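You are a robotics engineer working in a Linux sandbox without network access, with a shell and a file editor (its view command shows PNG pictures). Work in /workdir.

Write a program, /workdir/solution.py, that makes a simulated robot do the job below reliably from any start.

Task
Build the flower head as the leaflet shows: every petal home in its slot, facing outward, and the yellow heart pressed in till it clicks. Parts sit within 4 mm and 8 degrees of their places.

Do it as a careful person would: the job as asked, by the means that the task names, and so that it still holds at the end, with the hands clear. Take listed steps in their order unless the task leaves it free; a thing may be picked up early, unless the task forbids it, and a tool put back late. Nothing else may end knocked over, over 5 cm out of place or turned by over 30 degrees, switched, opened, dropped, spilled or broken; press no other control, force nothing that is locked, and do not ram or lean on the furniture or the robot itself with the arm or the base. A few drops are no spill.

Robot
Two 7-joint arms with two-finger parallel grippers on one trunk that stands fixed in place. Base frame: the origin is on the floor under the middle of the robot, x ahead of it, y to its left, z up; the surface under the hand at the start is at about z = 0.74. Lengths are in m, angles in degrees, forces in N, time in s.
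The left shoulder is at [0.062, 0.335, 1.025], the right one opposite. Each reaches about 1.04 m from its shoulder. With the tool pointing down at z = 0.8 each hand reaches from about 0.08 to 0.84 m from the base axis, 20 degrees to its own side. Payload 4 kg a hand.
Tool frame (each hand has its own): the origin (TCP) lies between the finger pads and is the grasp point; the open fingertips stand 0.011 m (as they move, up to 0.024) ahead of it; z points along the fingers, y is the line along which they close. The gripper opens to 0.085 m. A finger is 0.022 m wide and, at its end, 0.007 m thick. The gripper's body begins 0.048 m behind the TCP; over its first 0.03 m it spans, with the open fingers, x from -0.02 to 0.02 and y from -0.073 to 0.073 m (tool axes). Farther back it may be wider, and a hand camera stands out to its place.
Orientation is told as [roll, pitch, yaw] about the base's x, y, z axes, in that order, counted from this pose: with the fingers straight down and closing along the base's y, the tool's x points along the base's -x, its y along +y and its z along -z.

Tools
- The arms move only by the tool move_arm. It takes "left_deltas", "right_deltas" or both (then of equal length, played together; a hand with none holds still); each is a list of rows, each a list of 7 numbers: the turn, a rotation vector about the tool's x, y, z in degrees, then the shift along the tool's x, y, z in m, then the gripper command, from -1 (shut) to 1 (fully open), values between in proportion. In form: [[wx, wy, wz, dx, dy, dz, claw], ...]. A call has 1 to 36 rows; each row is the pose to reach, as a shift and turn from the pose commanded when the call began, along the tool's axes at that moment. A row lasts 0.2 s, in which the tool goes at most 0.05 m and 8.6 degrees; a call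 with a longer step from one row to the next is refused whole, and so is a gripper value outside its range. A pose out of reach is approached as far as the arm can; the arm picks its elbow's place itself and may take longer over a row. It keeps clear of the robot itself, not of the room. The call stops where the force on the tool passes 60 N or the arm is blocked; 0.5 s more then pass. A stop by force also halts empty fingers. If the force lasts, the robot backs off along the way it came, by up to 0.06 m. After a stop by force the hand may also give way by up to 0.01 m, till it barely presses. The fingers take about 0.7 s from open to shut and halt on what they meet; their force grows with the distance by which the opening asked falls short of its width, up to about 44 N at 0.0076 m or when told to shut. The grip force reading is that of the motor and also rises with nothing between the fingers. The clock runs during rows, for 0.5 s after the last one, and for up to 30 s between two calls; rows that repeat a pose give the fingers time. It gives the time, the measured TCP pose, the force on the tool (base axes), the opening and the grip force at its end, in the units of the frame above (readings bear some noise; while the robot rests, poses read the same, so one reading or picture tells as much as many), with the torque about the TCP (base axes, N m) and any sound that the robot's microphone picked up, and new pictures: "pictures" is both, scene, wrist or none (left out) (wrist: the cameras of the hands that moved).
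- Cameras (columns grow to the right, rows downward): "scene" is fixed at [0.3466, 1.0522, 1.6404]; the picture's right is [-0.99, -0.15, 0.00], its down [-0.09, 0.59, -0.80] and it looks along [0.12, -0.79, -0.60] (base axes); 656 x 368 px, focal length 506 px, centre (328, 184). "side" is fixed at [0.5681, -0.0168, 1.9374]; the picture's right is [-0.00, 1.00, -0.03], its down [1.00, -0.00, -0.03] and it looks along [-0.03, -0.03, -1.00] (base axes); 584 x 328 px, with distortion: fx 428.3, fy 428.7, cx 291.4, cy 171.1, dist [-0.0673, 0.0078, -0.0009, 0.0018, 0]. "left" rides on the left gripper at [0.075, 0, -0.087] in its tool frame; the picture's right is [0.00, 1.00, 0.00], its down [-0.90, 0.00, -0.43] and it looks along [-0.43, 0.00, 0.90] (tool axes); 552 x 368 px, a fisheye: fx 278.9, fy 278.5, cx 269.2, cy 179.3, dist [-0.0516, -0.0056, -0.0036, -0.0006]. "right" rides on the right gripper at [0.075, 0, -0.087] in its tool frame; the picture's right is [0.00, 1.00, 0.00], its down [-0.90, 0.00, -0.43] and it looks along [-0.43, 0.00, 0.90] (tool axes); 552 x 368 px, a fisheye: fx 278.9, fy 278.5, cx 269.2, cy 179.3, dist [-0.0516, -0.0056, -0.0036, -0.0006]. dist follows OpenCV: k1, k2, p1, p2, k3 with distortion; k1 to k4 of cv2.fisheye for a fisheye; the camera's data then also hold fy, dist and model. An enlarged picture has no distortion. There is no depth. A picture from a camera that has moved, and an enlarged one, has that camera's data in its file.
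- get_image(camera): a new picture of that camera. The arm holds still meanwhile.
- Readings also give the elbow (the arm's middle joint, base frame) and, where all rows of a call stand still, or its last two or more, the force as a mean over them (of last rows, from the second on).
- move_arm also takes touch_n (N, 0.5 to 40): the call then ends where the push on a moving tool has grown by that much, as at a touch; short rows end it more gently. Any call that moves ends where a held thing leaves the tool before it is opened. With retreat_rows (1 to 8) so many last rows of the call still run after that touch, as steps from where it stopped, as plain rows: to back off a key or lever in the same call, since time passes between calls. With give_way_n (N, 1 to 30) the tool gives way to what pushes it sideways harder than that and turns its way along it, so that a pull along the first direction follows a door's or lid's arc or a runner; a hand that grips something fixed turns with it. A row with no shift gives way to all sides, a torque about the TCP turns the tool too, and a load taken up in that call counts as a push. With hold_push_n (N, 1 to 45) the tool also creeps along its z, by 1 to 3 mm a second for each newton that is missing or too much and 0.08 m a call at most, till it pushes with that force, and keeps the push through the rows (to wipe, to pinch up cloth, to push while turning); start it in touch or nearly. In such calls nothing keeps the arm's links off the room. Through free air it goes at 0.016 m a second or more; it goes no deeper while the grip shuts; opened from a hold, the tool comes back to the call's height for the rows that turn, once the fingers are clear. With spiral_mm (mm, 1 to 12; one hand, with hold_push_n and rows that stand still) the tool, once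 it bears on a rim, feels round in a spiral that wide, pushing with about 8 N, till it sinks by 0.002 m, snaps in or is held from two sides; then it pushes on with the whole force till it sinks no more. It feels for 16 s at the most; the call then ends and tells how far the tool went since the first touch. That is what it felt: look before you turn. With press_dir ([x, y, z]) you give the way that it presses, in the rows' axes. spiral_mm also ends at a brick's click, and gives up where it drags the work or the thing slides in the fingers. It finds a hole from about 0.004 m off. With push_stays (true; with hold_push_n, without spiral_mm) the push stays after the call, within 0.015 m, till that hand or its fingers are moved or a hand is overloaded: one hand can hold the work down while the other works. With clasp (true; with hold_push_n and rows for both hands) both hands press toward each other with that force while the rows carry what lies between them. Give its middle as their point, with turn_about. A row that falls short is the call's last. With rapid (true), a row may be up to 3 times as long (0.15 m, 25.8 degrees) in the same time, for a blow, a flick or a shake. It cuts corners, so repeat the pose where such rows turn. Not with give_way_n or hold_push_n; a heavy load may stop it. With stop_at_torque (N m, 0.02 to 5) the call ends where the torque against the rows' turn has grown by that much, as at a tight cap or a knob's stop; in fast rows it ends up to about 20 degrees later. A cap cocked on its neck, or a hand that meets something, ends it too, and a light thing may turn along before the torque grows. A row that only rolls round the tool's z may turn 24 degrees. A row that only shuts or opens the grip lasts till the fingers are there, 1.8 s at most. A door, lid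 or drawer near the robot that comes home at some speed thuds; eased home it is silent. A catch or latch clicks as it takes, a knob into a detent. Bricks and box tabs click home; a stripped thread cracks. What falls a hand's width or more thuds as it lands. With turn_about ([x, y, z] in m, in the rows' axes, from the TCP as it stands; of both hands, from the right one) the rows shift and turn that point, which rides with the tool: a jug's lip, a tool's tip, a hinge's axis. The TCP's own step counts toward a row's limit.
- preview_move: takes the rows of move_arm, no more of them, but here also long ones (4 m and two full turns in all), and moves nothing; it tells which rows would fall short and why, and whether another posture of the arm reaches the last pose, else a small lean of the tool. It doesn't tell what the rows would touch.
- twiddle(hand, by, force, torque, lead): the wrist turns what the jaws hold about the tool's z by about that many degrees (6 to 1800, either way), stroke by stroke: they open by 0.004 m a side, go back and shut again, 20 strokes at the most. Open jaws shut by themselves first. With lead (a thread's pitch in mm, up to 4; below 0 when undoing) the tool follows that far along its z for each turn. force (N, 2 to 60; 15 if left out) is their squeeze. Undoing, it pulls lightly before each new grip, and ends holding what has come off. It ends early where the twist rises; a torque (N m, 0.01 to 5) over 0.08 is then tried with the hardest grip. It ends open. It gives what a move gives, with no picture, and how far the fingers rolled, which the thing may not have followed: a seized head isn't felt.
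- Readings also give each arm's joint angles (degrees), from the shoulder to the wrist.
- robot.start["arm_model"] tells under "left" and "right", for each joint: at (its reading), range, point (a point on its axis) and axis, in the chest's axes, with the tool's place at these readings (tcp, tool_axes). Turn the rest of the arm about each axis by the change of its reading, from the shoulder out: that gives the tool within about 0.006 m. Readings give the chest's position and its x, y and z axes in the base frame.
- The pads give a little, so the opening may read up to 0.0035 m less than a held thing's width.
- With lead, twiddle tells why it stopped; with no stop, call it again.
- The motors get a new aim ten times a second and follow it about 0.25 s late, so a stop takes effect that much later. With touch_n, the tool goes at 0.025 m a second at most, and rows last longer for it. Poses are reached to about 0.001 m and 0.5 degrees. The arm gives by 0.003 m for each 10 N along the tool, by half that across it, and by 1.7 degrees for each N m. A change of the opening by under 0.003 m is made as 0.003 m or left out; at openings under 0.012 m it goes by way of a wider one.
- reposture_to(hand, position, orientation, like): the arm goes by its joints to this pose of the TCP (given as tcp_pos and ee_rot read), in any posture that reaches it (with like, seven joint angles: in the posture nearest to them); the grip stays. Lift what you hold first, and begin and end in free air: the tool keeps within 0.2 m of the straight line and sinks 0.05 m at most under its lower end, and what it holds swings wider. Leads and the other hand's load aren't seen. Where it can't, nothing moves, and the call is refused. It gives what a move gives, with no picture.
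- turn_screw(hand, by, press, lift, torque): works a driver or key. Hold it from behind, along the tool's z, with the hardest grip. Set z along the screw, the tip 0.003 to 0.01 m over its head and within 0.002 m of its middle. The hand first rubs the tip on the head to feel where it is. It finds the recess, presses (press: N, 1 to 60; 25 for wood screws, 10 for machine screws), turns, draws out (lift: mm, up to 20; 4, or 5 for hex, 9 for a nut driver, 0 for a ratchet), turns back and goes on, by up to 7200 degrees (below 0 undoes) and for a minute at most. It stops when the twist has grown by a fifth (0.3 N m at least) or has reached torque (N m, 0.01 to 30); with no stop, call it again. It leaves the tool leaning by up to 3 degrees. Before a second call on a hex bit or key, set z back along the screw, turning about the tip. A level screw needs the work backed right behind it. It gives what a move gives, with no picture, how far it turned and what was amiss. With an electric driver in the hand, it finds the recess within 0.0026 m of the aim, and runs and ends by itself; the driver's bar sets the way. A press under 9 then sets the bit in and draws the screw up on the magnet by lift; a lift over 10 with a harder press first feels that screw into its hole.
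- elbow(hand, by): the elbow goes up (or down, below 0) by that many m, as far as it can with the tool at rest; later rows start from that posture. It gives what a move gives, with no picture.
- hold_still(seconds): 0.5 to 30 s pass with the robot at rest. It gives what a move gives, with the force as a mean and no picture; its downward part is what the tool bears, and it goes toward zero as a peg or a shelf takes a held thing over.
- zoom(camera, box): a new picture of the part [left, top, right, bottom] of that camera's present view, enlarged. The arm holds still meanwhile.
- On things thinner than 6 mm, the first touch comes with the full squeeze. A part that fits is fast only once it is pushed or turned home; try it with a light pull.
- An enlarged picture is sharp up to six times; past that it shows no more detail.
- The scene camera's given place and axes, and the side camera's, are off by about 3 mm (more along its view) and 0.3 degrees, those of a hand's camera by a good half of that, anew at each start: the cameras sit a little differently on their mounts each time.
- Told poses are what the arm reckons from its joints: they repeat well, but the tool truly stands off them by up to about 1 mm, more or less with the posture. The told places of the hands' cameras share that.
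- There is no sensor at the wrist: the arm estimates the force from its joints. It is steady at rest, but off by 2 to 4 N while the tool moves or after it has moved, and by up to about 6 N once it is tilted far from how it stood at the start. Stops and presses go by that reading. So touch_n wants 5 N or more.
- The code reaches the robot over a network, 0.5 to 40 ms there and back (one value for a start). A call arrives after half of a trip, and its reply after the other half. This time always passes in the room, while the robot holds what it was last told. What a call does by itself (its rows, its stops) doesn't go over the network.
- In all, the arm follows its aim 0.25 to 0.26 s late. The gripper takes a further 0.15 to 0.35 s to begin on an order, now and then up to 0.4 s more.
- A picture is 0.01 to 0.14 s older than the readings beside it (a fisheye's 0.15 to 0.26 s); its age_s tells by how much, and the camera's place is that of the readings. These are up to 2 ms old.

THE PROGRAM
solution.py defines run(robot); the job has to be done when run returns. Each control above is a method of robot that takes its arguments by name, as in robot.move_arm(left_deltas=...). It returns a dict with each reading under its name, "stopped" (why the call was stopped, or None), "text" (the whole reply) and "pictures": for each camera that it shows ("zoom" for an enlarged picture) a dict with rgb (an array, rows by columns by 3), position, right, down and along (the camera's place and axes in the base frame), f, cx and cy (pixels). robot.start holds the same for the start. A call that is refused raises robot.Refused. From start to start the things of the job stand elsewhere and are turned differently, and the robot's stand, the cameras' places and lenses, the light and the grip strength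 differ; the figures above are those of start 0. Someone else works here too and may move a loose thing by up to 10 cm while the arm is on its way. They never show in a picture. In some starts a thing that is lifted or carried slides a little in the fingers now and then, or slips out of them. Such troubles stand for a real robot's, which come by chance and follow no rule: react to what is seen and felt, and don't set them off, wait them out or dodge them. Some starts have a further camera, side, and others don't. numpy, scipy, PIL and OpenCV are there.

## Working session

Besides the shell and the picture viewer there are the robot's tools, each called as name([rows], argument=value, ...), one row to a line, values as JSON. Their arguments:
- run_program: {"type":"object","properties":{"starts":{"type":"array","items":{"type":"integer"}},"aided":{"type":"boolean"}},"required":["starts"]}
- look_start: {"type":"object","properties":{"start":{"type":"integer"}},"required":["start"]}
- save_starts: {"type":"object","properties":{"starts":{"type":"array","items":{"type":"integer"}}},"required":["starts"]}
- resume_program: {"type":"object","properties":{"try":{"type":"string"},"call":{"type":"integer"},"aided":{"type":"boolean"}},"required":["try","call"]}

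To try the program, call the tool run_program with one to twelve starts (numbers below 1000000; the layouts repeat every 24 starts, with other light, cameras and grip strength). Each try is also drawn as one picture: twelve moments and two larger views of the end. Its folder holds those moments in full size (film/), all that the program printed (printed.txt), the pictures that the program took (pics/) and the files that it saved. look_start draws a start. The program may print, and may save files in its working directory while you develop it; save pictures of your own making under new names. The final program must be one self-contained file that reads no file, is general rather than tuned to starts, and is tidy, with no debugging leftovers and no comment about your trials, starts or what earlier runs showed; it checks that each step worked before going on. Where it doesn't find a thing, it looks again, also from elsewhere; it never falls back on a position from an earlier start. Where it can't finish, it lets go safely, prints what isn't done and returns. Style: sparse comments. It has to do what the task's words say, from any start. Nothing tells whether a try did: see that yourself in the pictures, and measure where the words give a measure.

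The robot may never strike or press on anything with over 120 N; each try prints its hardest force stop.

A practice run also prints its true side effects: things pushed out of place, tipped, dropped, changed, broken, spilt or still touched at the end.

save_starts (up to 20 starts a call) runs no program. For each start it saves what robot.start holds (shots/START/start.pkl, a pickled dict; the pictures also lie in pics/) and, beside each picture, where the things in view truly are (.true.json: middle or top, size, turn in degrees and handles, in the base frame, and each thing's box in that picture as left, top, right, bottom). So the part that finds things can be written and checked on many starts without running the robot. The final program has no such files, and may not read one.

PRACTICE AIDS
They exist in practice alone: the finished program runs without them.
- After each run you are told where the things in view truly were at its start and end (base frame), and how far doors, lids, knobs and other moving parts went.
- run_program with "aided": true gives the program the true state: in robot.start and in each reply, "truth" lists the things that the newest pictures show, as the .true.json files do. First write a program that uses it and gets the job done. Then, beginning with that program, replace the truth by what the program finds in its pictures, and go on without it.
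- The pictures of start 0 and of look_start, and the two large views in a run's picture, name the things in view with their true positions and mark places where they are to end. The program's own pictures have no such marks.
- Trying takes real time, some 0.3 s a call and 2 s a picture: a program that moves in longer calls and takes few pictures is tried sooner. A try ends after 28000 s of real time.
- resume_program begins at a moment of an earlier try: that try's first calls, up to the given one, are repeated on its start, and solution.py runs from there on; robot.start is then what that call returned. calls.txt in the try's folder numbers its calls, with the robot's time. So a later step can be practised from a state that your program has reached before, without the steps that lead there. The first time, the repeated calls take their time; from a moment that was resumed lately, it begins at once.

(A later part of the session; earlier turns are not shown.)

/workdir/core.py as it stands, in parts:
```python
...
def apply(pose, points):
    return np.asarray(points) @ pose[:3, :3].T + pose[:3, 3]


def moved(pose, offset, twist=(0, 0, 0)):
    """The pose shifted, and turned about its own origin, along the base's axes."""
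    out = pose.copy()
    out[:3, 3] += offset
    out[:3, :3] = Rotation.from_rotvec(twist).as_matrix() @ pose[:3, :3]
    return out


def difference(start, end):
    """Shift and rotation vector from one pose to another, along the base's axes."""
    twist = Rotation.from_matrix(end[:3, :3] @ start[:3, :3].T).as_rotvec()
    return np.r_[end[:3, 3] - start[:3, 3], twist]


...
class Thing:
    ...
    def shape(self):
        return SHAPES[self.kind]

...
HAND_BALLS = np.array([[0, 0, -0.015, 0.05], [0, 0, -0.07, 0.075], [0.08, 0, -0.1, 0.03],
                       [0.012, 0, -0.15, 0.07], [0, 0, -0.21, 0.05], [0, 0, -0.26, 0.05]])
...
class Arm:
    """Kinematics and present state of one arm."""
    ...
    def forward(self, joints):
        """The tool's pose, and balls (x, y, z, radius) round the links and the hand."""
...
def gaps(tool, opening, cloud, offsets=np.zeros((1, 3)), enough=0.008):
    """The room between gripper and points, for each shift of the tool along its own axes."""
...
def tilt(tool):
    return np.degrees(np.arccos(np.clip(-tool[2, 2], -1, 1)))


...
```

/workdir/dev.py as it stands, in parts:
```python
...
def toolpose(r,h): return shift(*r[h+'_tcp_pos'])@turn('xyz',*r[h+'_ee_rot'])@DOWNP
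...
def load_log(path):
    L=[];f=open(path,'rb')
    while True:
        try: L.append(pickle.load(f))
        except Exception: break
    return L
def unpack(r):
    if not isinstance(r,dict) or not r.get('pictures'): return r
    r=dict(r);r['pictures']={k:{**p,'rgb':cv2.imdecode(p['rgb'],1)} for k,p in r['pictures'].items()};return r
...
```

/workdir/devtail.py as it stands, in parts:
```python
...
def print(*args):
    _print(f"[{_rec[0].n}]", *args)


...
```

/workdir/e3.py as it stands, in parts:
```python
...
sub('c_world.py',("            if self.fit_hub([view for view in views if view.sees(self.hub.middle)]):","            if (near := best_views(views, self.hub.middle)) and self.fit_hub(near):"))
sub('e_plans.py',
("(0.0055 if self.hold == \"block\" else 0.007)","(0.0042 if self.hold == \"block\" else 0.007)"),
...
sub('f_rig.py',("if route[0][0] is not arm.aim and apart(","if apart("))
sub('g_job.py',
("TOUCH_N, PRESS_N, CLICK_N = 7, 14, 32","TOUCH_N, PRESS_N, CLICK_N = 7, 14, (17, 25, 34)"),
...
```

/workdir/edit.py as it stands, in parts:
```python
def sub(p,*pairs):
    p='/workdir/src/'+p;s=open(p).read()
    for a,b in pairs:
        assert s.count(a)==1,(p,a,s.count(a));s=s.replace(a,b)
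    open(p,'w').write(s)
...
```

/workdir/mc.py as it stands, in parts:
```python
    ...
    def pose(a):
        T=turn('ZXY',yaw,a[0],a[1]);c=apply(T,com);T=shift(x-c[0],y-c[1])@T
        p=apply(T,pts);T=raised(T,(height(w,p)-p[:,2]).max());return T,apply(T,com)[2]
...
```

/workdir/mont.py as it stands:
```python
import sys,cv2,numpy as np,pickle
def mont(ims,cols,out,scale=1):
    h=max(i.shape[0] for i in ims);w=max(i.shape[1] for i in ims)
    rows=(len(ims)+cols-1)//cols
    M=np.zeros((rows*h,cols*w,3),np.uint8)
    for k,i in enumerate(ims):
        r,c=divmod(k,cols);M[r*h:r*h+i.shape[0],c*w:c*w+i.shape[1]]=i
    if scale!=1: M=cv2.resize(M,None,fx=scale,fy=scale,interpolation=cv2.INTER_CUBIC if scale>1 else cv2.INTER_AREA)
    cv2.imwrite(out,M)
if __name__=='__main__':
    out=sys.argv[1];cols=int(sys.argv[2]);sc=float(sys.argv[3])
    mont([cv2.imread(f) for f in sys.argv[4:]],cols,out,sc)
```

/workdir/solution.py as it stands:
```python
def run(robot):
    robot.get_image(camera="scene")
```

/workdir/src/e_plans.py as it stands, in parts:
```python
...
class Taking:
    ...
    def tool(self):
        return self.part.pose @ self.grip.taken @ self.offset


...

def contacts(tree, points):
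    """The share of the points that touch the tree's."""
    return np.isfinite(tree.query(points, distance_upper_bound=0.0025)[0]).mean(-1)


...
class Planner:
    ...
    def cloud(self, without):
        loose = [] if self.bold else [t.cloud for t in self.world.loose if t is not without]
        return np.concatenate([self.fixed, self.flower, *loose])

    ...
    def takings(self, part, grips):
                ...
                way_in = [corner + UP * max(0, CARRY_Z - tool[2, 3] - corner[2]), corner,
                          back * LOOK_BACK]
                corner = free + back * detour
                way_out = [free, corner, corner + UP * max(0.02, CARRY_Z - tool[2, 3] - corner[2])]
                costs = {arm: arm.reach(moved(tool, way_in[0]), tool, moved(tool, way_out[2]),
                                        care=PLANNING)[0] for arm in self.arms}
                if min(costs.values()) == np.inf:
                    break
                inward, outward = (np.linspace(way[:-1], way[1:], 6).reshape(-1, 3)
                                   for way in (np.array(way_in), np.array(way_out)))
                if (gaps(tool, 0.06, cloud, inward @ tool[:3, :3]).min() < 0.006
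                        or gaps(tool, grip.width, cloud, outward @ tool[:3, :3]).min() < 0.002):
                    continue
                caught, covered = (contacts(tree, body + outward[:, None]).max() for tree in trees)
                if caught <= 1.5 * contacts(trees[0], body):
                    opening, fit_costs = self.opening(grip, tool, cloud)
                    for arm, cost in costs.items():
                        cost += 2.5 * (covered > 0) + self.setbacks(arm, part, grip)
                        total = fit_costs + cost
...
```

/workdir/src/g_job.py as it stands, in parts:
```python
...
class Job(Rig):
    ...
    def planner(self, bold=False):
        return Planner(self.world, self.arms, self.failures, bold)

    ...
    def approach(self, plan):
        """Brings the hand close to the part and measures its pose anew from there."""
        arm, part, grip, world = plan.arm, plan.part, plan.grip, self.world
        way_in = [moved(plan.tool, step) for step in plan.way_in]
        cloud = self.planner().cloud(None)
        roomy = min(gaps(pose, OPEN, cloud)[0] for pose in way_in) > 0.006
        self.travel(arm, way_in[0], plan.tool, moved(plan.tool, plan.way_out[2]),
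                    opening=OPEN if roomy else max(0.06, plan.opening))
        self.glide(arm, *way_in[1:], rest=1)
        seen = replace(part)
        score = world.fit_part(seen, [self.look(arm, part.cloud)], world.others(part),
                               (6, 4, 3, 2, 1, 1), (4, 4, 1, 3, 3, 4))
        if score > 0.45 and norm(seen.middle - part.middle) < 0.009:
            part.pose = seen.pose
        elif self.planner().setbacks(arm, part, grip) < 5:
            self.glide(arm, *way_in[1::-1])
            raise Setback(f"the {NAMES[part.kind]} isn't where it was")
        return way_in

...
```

```bash
cd /workdir; cat > t37.py <<'EOF'
from dev import *
run=sys.argv[1];a,b=int(sys.argv[2]),int(sys.argv[3])
L=load_log(f'runs/{run}/log.pkl');S=[(n,pickle.loads(d)) for n,d in load_log(f'runs/{run}/states.pkl')]
st=unpack(L[0][2]);arms={h:Arm(h,st) for h in('left','right')};prev=st
for n,(name,kw,r) in enumerate(L[:b]):
    if not(isinstance(r,dict) and 'time_s' in r): continue
    if n>=a and name in('reposture_to','move_arm'):
        s=[s for m,s in S if m<n][-1];w=s['world'];flower=np.concatenate([t.cloud for t in (w.hub,*w.seated.values())]);tree=cKDTree(flower)
        h=kw.get('hand') or ('left' if 'left_deltas' in kw else 'right');arm=arms[h];sa=next(x for x in s['arms'] if x.name==h)
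        q0,q1=np.array(prev[h+'_joint angles']),np.array(r[h+'_joint angles']);T0,T1=toolpose(prev,h),toolpose(r,h);d=difference(T0,T1)
        g=[];k=[];hp=[]
        for t in np.linspace(0,1,15):
            T,balls=arm.forward(q0+(q1-q0)*t)
            if name=='move_arm': T=moved(T0,d[:3]*t,d[3:]*t)
            g.append(gaps(T,round(r[h+'_grip_width'],3),flower,enough=0.05)[0]);links=balls[:-len(HAND_BALLS)]
            k.append((tree.query(links[:,:3])[0]-links[:,3]).min())
            hp.append(tree.query(apply(T@inv(sa.grip.settled),sa.held.shape.cloud))[0].min() if sa.held else 1)
        print(n,name[:4],h[0],'grip %.0f links %.0f held %.0f'%(min(g)*1000,min(k)*1000,min(hp)*1000),r[h+'_ft_force'],(T1[:3,3]*1000).round(),round(tilt(T1)),(w.hub.pose[:2,3]*1000).round())
    prev=r
EOF
python3 t37.py 026_start52 459 485
```

```text
459 repo r grip 50 links 318 held 1000 [0.9, 0.5, 0.8] [ 546.  -61. 1029.] 10 [465. -61.]
460 move r grip 50 links 318 held 1000 [0.9, 0.4, 0.9] [ 546.  -61. 1029.] 10 [465. -61.]
462 repo r grip 50 links 318 held 1000 [0.1, 0.4, 0.8] [ 465. -142. 1030.] 10 [465. -61.]
463 move r grip 50 links 393 held 1000 [0.4, 0.6, 1.3] [ 465. -142. 1030.] 10 [465. -61.]
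465 repo r grip 50 links 384 held 1000 [1.5, -0.4, 1.2] [ 385.  -61. 1029.] 10 [465. -61.]
466 move r grip 50 links 390 held 1000 [1.5, -0.4, 1.2] [ 385.  -61. 1029.] 10 [465. -61.]
468 repo l grip 27 links 235 held 1000 [-0.2, 3.2, -1.7] [647. -99. 929.] 62 [466. -61.]
469 move l grip 15 links 211 held 1000 [-2.3, 1.1, -0.6] [647. -99. 890.] 62 [466. -61.]
470 move l grip -1 links 162 held 1000 [2.3, 2.1, 4.7] [ 647. -103.  807.] 62 [466. -61.]
472 move l grip 18 links 161 held 1000 [-0.6, 2.1, 1.0] [ 646. -104.  804.] 62 [466. -61.]
473 move l grip 16 links 149 held 1000 [1.1, 4.0, -1.0] [ 641. -116.  797.] 62 [466. -61.]
474 move l grip 12 links 116 held 1000 [0.0, 1.2, -1.1] [ 628. -148.  778.] 62 [466. -61.]
475 move l grip 11 links 116 held 1000 [-0.1, 0.9, -0.7] [ 628. -148.  779.] 62 [466. -61.]
476 move l grip 7 links 116 held 1000 [-0.7, 0.8, -2.9] [ 629. -148.  787.] 62 [466. -61.]
477 move l grip -1 links 121 held 1000 [0.2, 0.6, -1.4] [646. -99. 889.] 62 [466. -61.]
478 repo r grip 50 links 390 held 1000 [0.2, -0.7, 1.6] [ 250. -560. 1080.] 0 [466. -61.]
479 move r grip 50 links 485 held 1000 [0.1, -0.8, 1.6] [ 250. -560. 1080.] 0 [466. -61.]
480 move l grip 25 links 212 held 40 [0.2, 0.7, -0.1] [ 646.  -99. 1000.] 62 [466. -61.]
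482 repo l grip 38 links 273 held 37 [0.5, 0.5, -1.3] [ 539. -120.  964.] 29 [466. -61.]
483 repo l grip 40 links 301 held 37 [1.5, -0.6, -2.6] [ 482.  -62. 1000.] 0 [466. -61.]
484 move l grip 50 links 372 held 92 [1.6, -0.6, 0.0] [482. -62. 996.] 0 [466. -61.]
```

```bash
cd /workdir; python3 - <<'EOF'
from edit import *
sub('e_plans.py',('''                inward, outward = (np.linspace(way[:-1], way[1:], 6).reshape(-1, 3)
                                   for way in (np.array(way_in), np.array(way_out)))
''','''                inward, outward = along(way_in), along(way_out)
'''),
('''def contacts(tree, points):''','''def along(corners):
    """Points along a way with these corners."""
    return np.linspace(corners[:-1], corners[1:], 8).reshape(-1, 3)


def contacts(tree, points):'''))
sub('g_job.py',('''        cloud = self.planner().cloud(None)
        roomy = min(gaps(pose, OPEN, cloud)[0] for pose in way_in) > 0.006
''','''        shifts = along(plan.way_in) @ plan.tool[:3, :3]
        roomy = gaps(plan.tool, OPEN, self.planner().cloud(None), shifts).min() > 0.006
'''))
EOF
grep -n "along" src/*.py | grep -v '"""' | cut -c1-140; sed -n '36,60p' runs/026_start24/printed.txt | cut -c1-300
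```

```text
src/b_vision.py:17:        u, _, vt = np.linalg.svd(np.c_[picture["right"], picture["down"], picture["along"]])
src/b_vision.py:189:        along = unit(np.einsum("ni,nij->nj", (b - a)[which] @ axes.T, gains))
src/b_vision.py:190:        normals = along[:, ::-1] * [1, -1]
src/b_vision.py:218:    leeway: how far it may be off along and about the axes (mm, degrees). reaches: the search
src/d_arms.py:66:        along = (span ** 2 + UPPER_ARM ** 2 - FOREARM ** 2) / (2 * span)
src/d_arms.py:69:        upper = along * axis + np.sqrt(UPPER_ARM ** 2 - along ** 2) * (
src/e_plans.py:102:    way_in: list  # shifts along the base's axes, from the hover down to the place to look from
src/e_plans.py:124:def along(corners):
src/e_plans.py:180:                inward, outward = along(way_in), along(way_out)
src/f_rig.py:110:            axes = dict(zip(("right", "down", "along", "position"), (arm.tool @ CAMERA)[:3].T))
src/g_job.py:134:        shifts = along(plan.way_in) @ plan.tool[:3, :3]
[368] hover True 0.92 124.0 [-0.5  0.1  0.8  0.3  0.1 -0.2]
[373] in [ 0.1 -0.1 -0.5]
[377] PICK right medium petal True block -10 0 12 [7.5 0.  1.5] 2.1 True
[397] hover True 0.96 128.0 [-0.8  0.1  0.2 -0.6  0.4  0.6]
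[402] in [-0.2  0.2 -0.4]
[406] Setback: no medium petal to take.
[447] unexplained [array([ 775., -555.,  757.])] missing []
[447] found {1: 1, 2: 5, 3: 1} [(3, [399.0, -164.0, 763.0], [-61.0, 0.0, 79.0]), (2, [401.0, -255.0, 761.0], [-0.0, 0.0, 53.0]), (2, [436.0, -34.0, 756.0], [-162.0, -0.0, 65.0]), (2, [411.0, -399.0, 758.0], [137.0, 0.0, 67.0]), (2, [480.0, -495.0, 757.0], [-70.0, 0.0, 68.0])]
[447] PICK right medium petal True block 0 0 2 [7.5 0.  0. ] 3.0 True
[464] hover True 0.94 104.0 [ 0.2 -0.   0.2 -0.9 -0.2  0.2]
[469] in [ 0.2  0.3 -0.3]
[484] PICK left small petal False block 10 0 55 [6. 0. 3.] 3.4 True
[486] Setback: no way for the left hand.
[486] PICK right small petal True block 0 0 3 [7.5 0.  4.5] 1.0 True
[503] hover True 1.0 29.0 [ 0.9  0.  -0.2 -0.4 -0.4 -0. ]
[508] in [ 0.5 -0.2 -0.4]
[512] PICK left small petal False block 0 4 65 [7.5 0.  4.5] 5.5 True
[531] hover True 0.75 59.0 [ 0.8 -0.2  0.3 -0.2 -0.1 -0.3]
[536] in [ 0.1  0.1 -0.4]
[540] PICK right small petal False block 20 4 48 [6. 0. 0.] 6.4 True
[559] hover True 0.95 93.0 [ 1.  -0.1 -0.  -0.5  0.1 -0. ]
[564] in [-0.4  0.3 -0.2]
[568] PICK right small petal False block 60 0 7 [9.  0.  7.5] 7.7 False
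[598] laid
[598] PICK right small petal False block 0 0 62 [7.5 0.  6. ] 5.4 True
```

```bash
cd /workdir && ls && wc -l src/*.py && cat build.sh && grep -n "along" src/*.py | head -50
```

```text
__pycache__
big_tri.npy
brief.sh
build.sh
cal0.npy
core.py
dev.py
devtail.py
diag.py
e1.py
e2.py
e3.py
edit.py
ends.py
fitheart.py
fithub.py
fithub2.py
fitpet.py
fitpet2.py
grip0.py
kin0.py
lib0.py
mc.py
med_tri.npy
model_big.pkl
model_med.pkl
model_sm.pkl
mont.py
pics
pics.py
res.sh
runs
shots
showlog.py
showsurvey.py
sm_tri.npy
solution.py
src
start0
t1.py
t10.py
t11.py
t12.py
t13.py
t14.py
t15.py
t16.py
t17.py
t18.py
t19.py
t2.py
t20.py
t21.py
t22.py
t23.py
t24.py
t25.py
t26.py
t27.py
t28.py
t29.py
t3.py
t30.py
t31.py
t32.py
t33.py
t34.py
t35.py
t36.py
t37.py
t4.py
t5.py
t6.py
t7.py
t8.py
t9.py
tr.py
tri.py
v
vis0.py
   287 src/a_shapes.py
   281 src/b_vision.py
   417 src/c_world.py
   170 src/d_arms.py
   399 src/e_plans.py
   173 src/f_rig.py
   463 src/g_job.py
  2190 total
#!/bin/sh
cd /workdir && cat src/*.py > core.py && if [ "$1" = final ]; then cp core.py solution.py; else cat core.py devtail.py > solution.py; fi
python3 -m py_compile solution.py
src/a_shapes.py:78:    """The pose shifted, and turned about its own origin, along the base's axes."""
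src/a_shapes.py:86:    """Shift and rotation vector from one pose to another, along the base's axes."""
src/b_vision.py:17:        u, _, vt = np.linalg.svd(np.c_[picture["right"], picture["down"], picture["along"]])
src/b_vision.py:146:    """How far along each normal the image falls most steeply; nan where it doesn't."""
src/b_vision.py:189:        along = unit(np.einsum("ni,nij->nj", (b - a)[which] @ axes.T, gains))
src/b_vision.py:190:        normals = along[:, ::-1] * [1, -1]
src/b_vision.py:218:    leeway: how far it may be off along and about the axes (mm, degrees). reaches: the search
src/c_world.py:69:    """The frame of the sheet behind the board: y along its lower edge, z up its face."""
src/d_arms.py:66:        along = (span ** 2 + UPPER_ARM ** 2 - FOREARM ** 2) / (2 * span)
src/d_arms.py:69:        upper = along * axis + np.sqrt(UPPER_ARM ** 2 - along ** 2) * (
src/d_arms.py:119:    """The room between gripper and points, for each shift of the tool along its own axes."""
src/d_arms.py:138:    """The least room along a way of further shifts."""
src/e_plans.py:102:    way_in: list  # shifts along the base's axes, from the hover down to the place to look from
src/e_plans.py:124:def along(corners):
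src/e_plans.py:125:    """Points along a way with these corners."""
src/e_plans.py:180:                inward, outward = along(way_in), along(way_out)
src/f_rig.py:110:            axes = dict(zip(("right", "down", "along", "position"), (arm.tool @ CAMERA)[:3].T))
src/g_job.py:134:        shifts = along(plan.way_in) @ plan.tool[:3, :3]
```

```bash
cd /workdir && sed -i 's/^def along(corners):/def waypoints(corners):/; s/inward, outward = along(way_in), along(way_out)/inward, outward = waypoints(way_in), waypoints(way_out)/' src/e_plans.py && sed -i 's/shifts = along(plan.way_in)/shifts = waypoints(plan.way_in)/' src/g_job.py && grep -n "waypoints" src/*.py && cat src/g_job.py
```

```text
src/e_plans.py:124:def waypoints(corners):
src/e_plans.py:180:                inward, outward = waypoints(way_in), waypoints(way_out)
src/g_job.py:134:        shifts = waypoints(plan.way_in) @ plan.tool[:3, :3]
# ---------------------------------------------------------------- the job

OUTLOOKS = ((-0.10, 0.08, 35), (0.03, 0.12, 38), (0.06, 0.36, 32), (-0.04, 0.48, 28),
            (-0.17, 0.42, 30), (-0.17, 0.22, 32))  # from the board's middle, and the lean
ENTRY, SHOW_HEIGHTS = 0.021, (0.13, 0.105, HOVER)
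SLIDES = ((0, 0), (6, 2), (3, 12), (3, -12))  # of a held part: mm down, degrees about the pads
TOUCH_N, PRESS_N, CLICK_N = 7, 14, (17, 25, 34)
HOME_MM, HOME_DEGREES = 3, 6.5


class Stuck(Exception):
    """There is no way left to go on."""


class Job(Rig):
    def __init__(self, robot):
        super().__init__(robot)
        self.surveys = self.setbacks = self.doubts = self.tries = self.misses = 0
        self.stale, self.calibrated, self.direct = True, False, True
        self.checked, self.failures = 0, []

    def planner(self, bold=False):
        return Planner(self.world, self.arms, self.failures, bold)

    def nearest_arm(self):
        return min(self.arms, key=lambda arm: norm(arm.tool[:3, 3] - self.world.hub.middle))

    def pictures(self, arm, poses, points=None, patient=True):
        """Views from those of the poses that the hand can get to."""
        views = []
        for pose in poses:
            with suppress(Setback):
                self.travel(arm, pose, patient=patient, opening=OPEN)
                views.append(self.look(arm, points))
        return views

    def close_ups(self, arm, thing, count=3):
        """Views of a thing from different sides."""
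        spread = 0.08 if thing.kind == HUB else 0.05
        points = np.concatenate([thing.cloud + spread * way for way in (*np.eye(3), *-np.eye(3))])
        views = []
        for hand, bearing in product((arm, self.partner(arm)), (0, 90, 180, 135, 45, -60)):
            if len(views) < count:
                pose = facing(thing.middle, (bearing + 9 * self.setbacks) * hand.side, 58, 0.32, 22)
                views += self.pictures(hand, [pose], points)
        return views

    def survey_views(self):
        """Pictures from over the whole table, from a little elsewhere each time."""
        views, n = [], self.surveys
        self.surveys += 1
        if not n:
            views = [self.view(arm, arm.lens) for arm in self.arms]
        board = find_board(views) if views else self.world.board
        middle = (np.mean(AREA_X), 0) if board is None else board[:2, 3]
        for arm in self.arms:
            self.park(self.partner(arm))
            views += self.pictures(arm, [
                upright(middle[0] + x + 0.02 * np.sin(2 * n),
                        middle[1] + (y + 0.04 * np.sin(3 * n)) * arm.side, 1.06, lean,
                        20 * np.sin(1.3 * n)) for x, y, lean in OUTLOOKS])
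        return views

    def calibrate(self, views):
        """Finds from the hub how each hand's camera sits on its mount."""
        hub = self.world.hub
        for arm in self.arms[::-1]:
            own = [view for view in views if view.mount is arm.mount and view.sees(hub.middle)]
            poses = [facing(hub.middle, 165 * arm.side, 76, 0.27, 12, spin * arm.side)
                     for spin in (75, 170, 265)]
            own += self.pictures(arm, poses, hub.cloud)
            self.world.fit_hub(own, mount=arm.mount)
        self.calibrated = True

    def survey(self):
        world, views = self.world, self.survey_views()
        if world.hub is None:
            world.board = find_board(views)
        if world.board is None:
            raise Setback("the board isn't in sight")
        if world.leaflet is None:
            world.leaflet = find_leaflet(views, world.board)
        world.hide_leaflet(views)
        if not (world.hub and world.fit_hub(best_views(views, world.hub.middle))
                or world.find_hub(views)):
            raise Setback("the hub isn't in sight")
        if not self.calibrated:
            self.calibrate(views)
        self.follow_up(world.find_parts(views))
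        world.find_clutter(views)
        self.stale = bool(world.missing()) and self.surveys == 1

    def follow_up(self, unexplained):
        """Takes a closer look at a few places where a missing part may lie."""
        visited = []
        for place, kinds in unexplained:
            kinds = [kind for kind in kinds if kind in self.world.missing()]
            known = [*visited, *(part.middle for part in self.world.loose)]
            if kinds and len(visited) < 3 and all(norm(place - other) > 0.03 for other in known):
                visited.append(place)
                arm = min(self.arms, key=lambda each: norm(each.shoulder - place))
                self.look_for(arm, Thing(kinds[0], shift(*place - SHAPES[kinds[0]].middle)), kinds)

    def look_for(self, arm, guess, kinds):
        """Lists the loose part that close-ups show about there; None if they show none."""
        world, views = self.world, self.close_ups(arm, guess)
        world.hide_leaflet(views)
        found = world.identify(views, guess.middle, kinds, world.things)
        if found:
            world.loose.append(found)
        return found

    def fetch(self, kind):
        plan = self.planner().next_plan(kind)
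        if plan is None and self.doubts > 1:
            plan = self.planner(bold=True).next_plan(kind)
        if plan is None:
            self.doubts += 1
            if self.doubts > 4:
                raise Stuck(f"no {NAMES[kind]} that can be taken is in sight")
            raise Setback(f"no {NAMES[kind]} to take")
        self.failures.append(plan)
        way_in = self.approach(plan)
        if plan.push is not None:
            return self.push(plan)
        self.pick(plan, way_in)
        self.failures.pop()
        self.direct, self.tries, self.doubts = plan.direct, 0, 0

    def approach(self, plan):
        """Brings the hand close to the part and measures its pose anew from there."""
        arm, part, grip, world = plan.arm, plan.part, plan.grip, self.world
        way_in = [moved(plan.tool, step) for step in plan.way_in]
        shifts = waypoints(plan.way_in) @ plan.tool[:3, :3]
        roomy = gaps(plan.tool, OPEN, self.planner().cloud(None), shifts).min() > 0.006
        self.travel(arm, way_in[0], plan.tool, moved(plan.tool, plan.way_out[2]),
                    opening=OPEN if roomy else max(0.06, plan.opening))
        self.glide(arm, *way_in[1:], rest=1)
        seen = replace(part)
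        score = world.fit_part(seen, [self.look(arm, part.cloud)], world.others(part),
                               (6, 4, 3, 2, 1, 1), (4, 4, 1, 3, 3, 4))
        if score > 0.45 and norm(seen.middle - part.middle) < 0.009:
            part.pose = seen.pose
        elif self.planner().setbacks(arm, part, grip) < 5:
            self.glide(arm, *way_in[1::-1])
            raise Setback(f"the {NAMES[part.kind]} isn't where it was")
        return way_in

    def push(self, plan):
        arm, tool = plan.arm, plan.tool
        self.world.attempts["pushes"] += 1
        self.stale = True
        self.fingers(arm, 0)
        self.trim(arm, backed(tool, 0.04))
        self.move(arm, tool, step=0.005, touch_n=TOUCH_N)
        self.move(arm, moved(arm.aim, plan.push), step=0.004, touch_n=TOUCH_N)
        clear = moved(arm.aim, -0.004 * unit(plan.push))
        away = backed(clear, LOOK_BACK)
        self.glide(arm, clear, away, at_least(away, CARRY_Z), step=0.02)

    def pick(self, plan, way_in):
        arm, part, grip, tool = plan.arm, plan.part, plan.grip, plan.tool
        self.fingers(arm, plan.opening)
        self.trim(arm, backed(tool, 0.04))
        touched = self.move(arm, tool, step=0.005, touch_n=TOUCH_N + 2)
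        if not touched or apart(arm.tool, tool)[0] < 4 * MM:
            self.fingers(arm, grip.width - 2 * MM if part.sunk and grip.skew else 0)
        slack = HOLDS[grip.hold][1]
        if not -slack < (arm.width - grip.width) / MM < slack + grip.skew / 10:
            self.fingers(arm, plan.opening)
            self.move(arm, *way_in[::-1])
            raise Setback(f"the {NAMES[part.kind]} wasn't gripped")
        self.world.loose.remove(part)
        arm.held, arm.grip = part, grip.fixed(grip.settled @ plan.offset)
        part.sunk, start = False, arm.aim
        self.move(arm, moved(start, plan.way_out[0]), step=0.006)
        arm.opening = 0
        self.glide(arm, *(moved(start, step) for step in plan.way_out[1:]), step=0.02)

    def posts(self, arm, goal):
        """Places from which the other hand sees what this one holds, best those from its side."""
        watcher, part = self.partner(arm), arm.held
        target = np.r_[self.world.hub.middle[:2], round(part.pose[2, 3], 2)]
        lowered = arm.body(arm.nearest(goal, arm.joints))
        found = []
        for elevation, bearing in product((12, 26), (100, 135, 65)):
            post = facing(target, bearing * watcher.side, elevation, 0.35, 36)
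            joints = watcher.reach(post)[1]
            if joints is not None and ball_gap(watcher.body(joints), lowered) > 0.025:
                sight = unit(part.pose[:3, 3] - (post @ CAMERA)[:3, 3])
                end_on = abs(sight @ part.pose[:3, 0]) * (part.kind < HEART)
                moves = apart(post, watcher.aim)[0] > 0.02
                found.append((end_on ** 2 + elevation / 25 + 0.3 * moves, post))
        posts = [post for _, post in sorted(found, key=lambda entry: entry[0])]
        first = self.misses % 3
        return posts[first:] + posts[:first]

    def watch(self, arm, goal):
        """A view by the other hand of the held part and the hub under it."""
        watcher = self.partner(arm)
        points = np.r_[arm.held.cloud + 0.01 * UP, self.world.hub.middle + circle(0.06, 0)]
        for post in self.posts(arm, goal):
            if apart(post, watcher.aim)[0] < 0.02 and watcher.opening == OPEN:
                return self.look(watcher, points)
            for view in self.pictures(watcher, [post], points, patient=False):
                return view
        return None

    def register(self, view, part):
        """Brings the other hand's view in line with the hub; tells how far it may be off (mm)."""
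        pose, match = self.world.match_hub([view], [part], (2, 2, 2, 0.05, 0.05, 0.3), (3, 2, 1, 1),
                                           slop=0.01)
        if match.support < 0.6 or match.count < 25:
            return 1.5
        view.told = moved(view.told, self.world.hub.pose[:3, 3] - pose[:3, 3])
        return 0.4

    def look_down(self, arm, index):
        """A view of the held part and the hub, whose place it corrects; None if that has gone."""
        part, world = arm.held, self.world
        part.pose = arm.tool @ inv(arm.grip.settled)
        around = [apply(world.seat_pose(*slot), circle(0.035, 0, 8))
                  for slot in ((part.kind, index), (HEART, 0))]
        view = self.look(arm, np.concatenate([part.cloud, *around]))
        return view if world.fit_hub([view], [part]) else None

    def find_hub_again(self, arm):
        """Looks about for the hub without putting the held part down."""
        world, watcher = self.world, self.partner(arm)
        views = [self.look(arm), *self.pictures(watcher, [
            facing(world.hub.middle, bearing * watcher.side, 42, 0.42, 25)
            for bearing in (135, 100, 65)], patient=False)]
        world.hide_leaflet(views)
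        for view in views:
            view.clear &= 1 - grow(view.draw(arm.held), 2)
        before = world.hub.pose
        if not (world.fit_hub(views) or world.find_hub(views)):
            raise Setback("the hub isn't in sight")
        distance, angle = apart(before, world.hub.pose)
        if distance > 5 * MM or angle > 4:
            raise Setback("the hub has been moved")

    def inspect(self, arm, index, goal):
        """Measures the hub's place and how the part sits in the fingers; False if it can't."""
        part, own = arm.held, self.look_down(arm, index)
        if own is None:
            self.find_hub_again(arm)
            own = self.look(arm, part.cloud)
        side = self.watch(arm, goal)
        views, slop = ([own, side], (0.3, self.register(side, part))) if side else ([own], 0.3)
        best, best_support = None, 0.65 - 0.05 * self.misses
        leeway = (5, 2, 5, 12, 15, 12) if part.kind == HEART else (5, 0.3, 5, 0.7, 15, 0.7)
        for slide, pitch in SLIDES:
            seen = replace(part, held=True, pose=raised(part.pose, -slide * MM) @ turn("y", pitch))
            match = fit(seen, views, self.world.things, leeway, (8, 6, 4, 3, 2, 1, 1),
                        arm.tool[:3, :3], slop)
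            if match.support > best_support and match.count > 20:
                best, best_support = seen, match.support + 0.03
            if best_support > 0.93:
                break
        if best:
            arm.grip = arm.grip.fixed(inv(best.pose) @ arm.tool)
        return best is not None or self.misses > 5

    def seat_tool(self, arm, index, spin):
        return self.world.seat_pose(arm.held.kind, index) @ turn("z", spin) @ arm.grip.settled

    def choose_seat(self, arm):
        _, index, spin = self.planner().best_seat(arm, arm.held, arm.grip, np.zeros(1))
        return None if index is None else (index, spin)

    def deliver(self, arm):
        world, kind = self.world, arm.held.kind
        self.tries += 1
        if self.tries > 9 or self.misses > 12:
            raise Stuck(f"a {NAMES[kind]} won't go in")
        choice = self.direct and self.tries < 5 and self.choose_seat(arm)
        if not choice:
            return self.lay_down(arm)
        slot = kind, choice[0]
        world.attempts[slot] += 1
        if not self.try_seat(arm, *choice):
            self.misses += 1
            return None
        world.seated[slot] = world.seated_part(*slot)
        self.let_go(arm)
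        view = self.look(arm, np.r_[world.seated[slot].cloud, world.hub.middle + circle(0.04, 0)])
        self.confirm(arm, [slot], [view])
        self.setbacks = self.misses = 0

    def try_seat(self, arm, index, spin):
        tool = self.seat_tool(arm, index, spin)
        height = next((h for h in SHOW_HEIGHTS if arm.reach(raised(tool, h), tool)[0] < 5), HOVER)
        self.travel(arm, raised(tool, height), tool)
        if not self.inspect(arm, index, tool):
            self.direct = self.tries < 2
            return False
        tool, planner = self.seat_tool(arm, index, spin), self.planner()
        if planner.placing_costs(arm, arm.grip, tool @ inv(arm.grip.settled),
                                 planner.cloud(None))[0] == np.inf:
            return False
        self.glide(arm, raised(tool, height - 0.02), raised(tool, ENTRY), step=0.025, rest=1)
        near = self.look_down(arm, index)
        if (near or self.misses) and self.insert(arm, index, spin):
            return True
        self.glide(arm, raised(arm.aim, 0.02), raised(arm.aim, 0.05), step=0.01)
        return False

    def insert(self, arm, index, spin):
        """Feels the tang into its slot and pushes it home; False where it doesn't go."""
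        tool = self.seat_tool(arm, index, spin)

        def height():
            return arm.tool[2, 3] - tool[2, 3]

        self.clicked = False
        self.trim(arm, raised(tool, ENTRY - 0.002))
        self.move(arm, raised(tool, 0.005), step=0.002, touch_n=TOUCH_N)
        if height() > 0.011 and self.misses > 2:
            self.move(arm, arm.aim, rest=2, hold_push_n=9, spiral_mm=3,
                      press_dir=(-tool[2, :3]).tolist())
        if height() > 0.011:
            return False
        if arm.held.kind == HEART:
            self.press_till_click(arm)
            return True
        self.press(arm, PRESS_N)
        return abs(height()) < 0.0035

    def press(self, arm, force):
        self.move(arm, raised(arm.aim, -0.008 - force * 0.8 * MM), step=0.002, touch_n=force)

    def press_till_click(self, arm):
        for force in CLICK_N:
            if not self.clicked:
                self.press(arm, force)

    def press_from_above(self):
        """Pushes on the heart's top with shut fingers."""
        self.world.attempts["presses"] += 1
        self.checked = HEART
        arm, (x, y, z) = self.nearest_arm(), self.world.seated[HEART, 0].cloud.T
        tool = upright(x.mean(), y.mean(), z.max() + FINGERTIP + 0.012)
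        self.travel(arm, raised(tool, 0.03), tool)
        self.fingers(arm, 0)
        self.move(arm, raised(tool, -0.015), step=0.003, touch_n=TOUCH_N)
        self.press_till_click(arm)
        self.glide(arm, raised(tool, 0.05), step=0.02)

    def is_home(self, slot, views):
        world, thing = self.world, self.world.seated[slot]
        seen, play = replace(thing), 1 if thing.kind == HEART else 5
        score = world.fit_part(seen, views, world.others(thing), (4, 3, 2, 1),
                               (3, 3, 3, play, play, 4))
        distance, angle = apart(seen.pose, thing.pose)
        return (score > 0.35 and distance < HOME_MM * MM
                and (angle < HOME_DEGREES or thing.kind == HEART))

    def confirm(self, arm, slots, views):
        """Checks that these seats are filled, with a closer look where that is in doubt."""
        world = self.world
        world.fit_hub(views)
        for slot in slots:
            if not self.is_home(slot, views):
                closer = self.close_ups(arm, world.seated[slot])
                if not (world.fit_hub(closer) or self.is_home(slot, closer)):
                    world.find_hub(closer)
                if not self.is_home(slot, closer):
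                    del world.seated[slot]
                    self.checked = min(self.checked, slot[0])
                    raise Setback(f"a {NAMES[slot[0]]} isn't home")

    def check_rings(self, count):
        """Looks the flower over once a ring is full."""
        arm = self.nearest_arm()
        self.confirm(arm, list(self.world.seated), self.close_ups(arm, self.world.hub))
        self.checked = count

    def let_go(self, arm):
        arm.held, gripped = None, arm.width
        for extra in (0, 3.5, 7, 11):  # petals on both sides can keep the fingers from parting
            self.fingers(arm, max(arm.grip.release, gripped + 3.5 * MM) + extra * MM)
            if arm.width > gripped + 2 * MM:
                break
        away = backed(arm.aim, 0.03)
        self.glide(arm, away, raised(away, 0.06), step=0.015)
        self.fingers(arm, OPEN)

    def lay_down(self, arm):
        part, world = arm.held, self.world
        _, pose, rest = self.planner().best_spot(arm, part, arm.grip, np.zeros(1))
        if pose is None:
            raise Setback(f"no room to lay the {NAMES[part.kind]} down")
        tool = pose @ arm.grip.settled
        world.attempts[area(rest)] += 1
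        self.travel(arm, raised(tool, HOVER), tool)
        world.attempts[area(rest)] -= 1
        self.glide(arm, raised(tool, 0.02), step=0.02)
        self.move(arm, tool, step=0.003, touch_n=TOUCH_N)
        self.let_go(arm)
        part.pose = rest
        found = self.look_for(arm, part, [part.kind])
        if found is None:
            raise Setback(f"the {NAMES[part.kind]} isn't where it was laid")
        found.cleared = True

    def step(self):
        """Does the next thing that is due; False once the flower is whole."""
        holder = next((arm for arm in self.arms if arm.held), None)
        due = next((kind for kind in range(len(RINGS)) if self.world.free_seats(kind)), len(RINGS))
        if holder:
            self.deliver(holder)
        elif self.stale:
            self.survey()
        elif self.checked < due:
            self.check_rings(due)
        elif due < len(RINGS):
            self.fetch(due)
        elif not self.clicked and self.world.attempts["presses"] < 2:
            self.press_from_above()
        else:
            return False
        return True

    def work(self):
        for _ in range(200):
            try:
                if not self.step():
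                    return
            except (Setback, self.robot.Refused, ValueError) as setback:
                print(f"Setback: {setback}.")
                self.setbacks += 1
                self.stale |= not isinstance(setback, NoWay) or self.setbacks % 3 == 0
                if self.setbacks > 10:
                    raise Stuck("too many setbacks in a row") from setback
        raise Stuck("too many steps")

    def withdraw(self):
        """Puts down what is still held and takes the hands out of the way."""
        for arm in self.arms:
            with suppress(Setback, self.robot.Refused):
                if arm.held:
                    self.lay_down(arm)
            with suppress(Setback, self.robot.Refused):
                if arm.held:
                    self.move(arm, raised(arm.aim, BOARD_Z - arm.aim[2, 3]), step=0.005, touch_n=5)
                    self.let_go(arm)
        for arm in self.arms * 2:
            with suppress(Setback, self.robot.Refused):
                self.park(arm)


def run(robot):
    job = Job(robot)
    try:
        job.work()
        print("The flower head is built." if job.clicked else
              "All parts are in, but the heart wasn't heard to click.")
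    except Exception as reason:
        missing = {NAMES[kind]: len(job.world.free_seats(kind)) for kind in range(len(RINGS))}
        print(f"Not finished: {reason}. Seats still empty: {missing}.")
    finally:
        job.withdraw()
```

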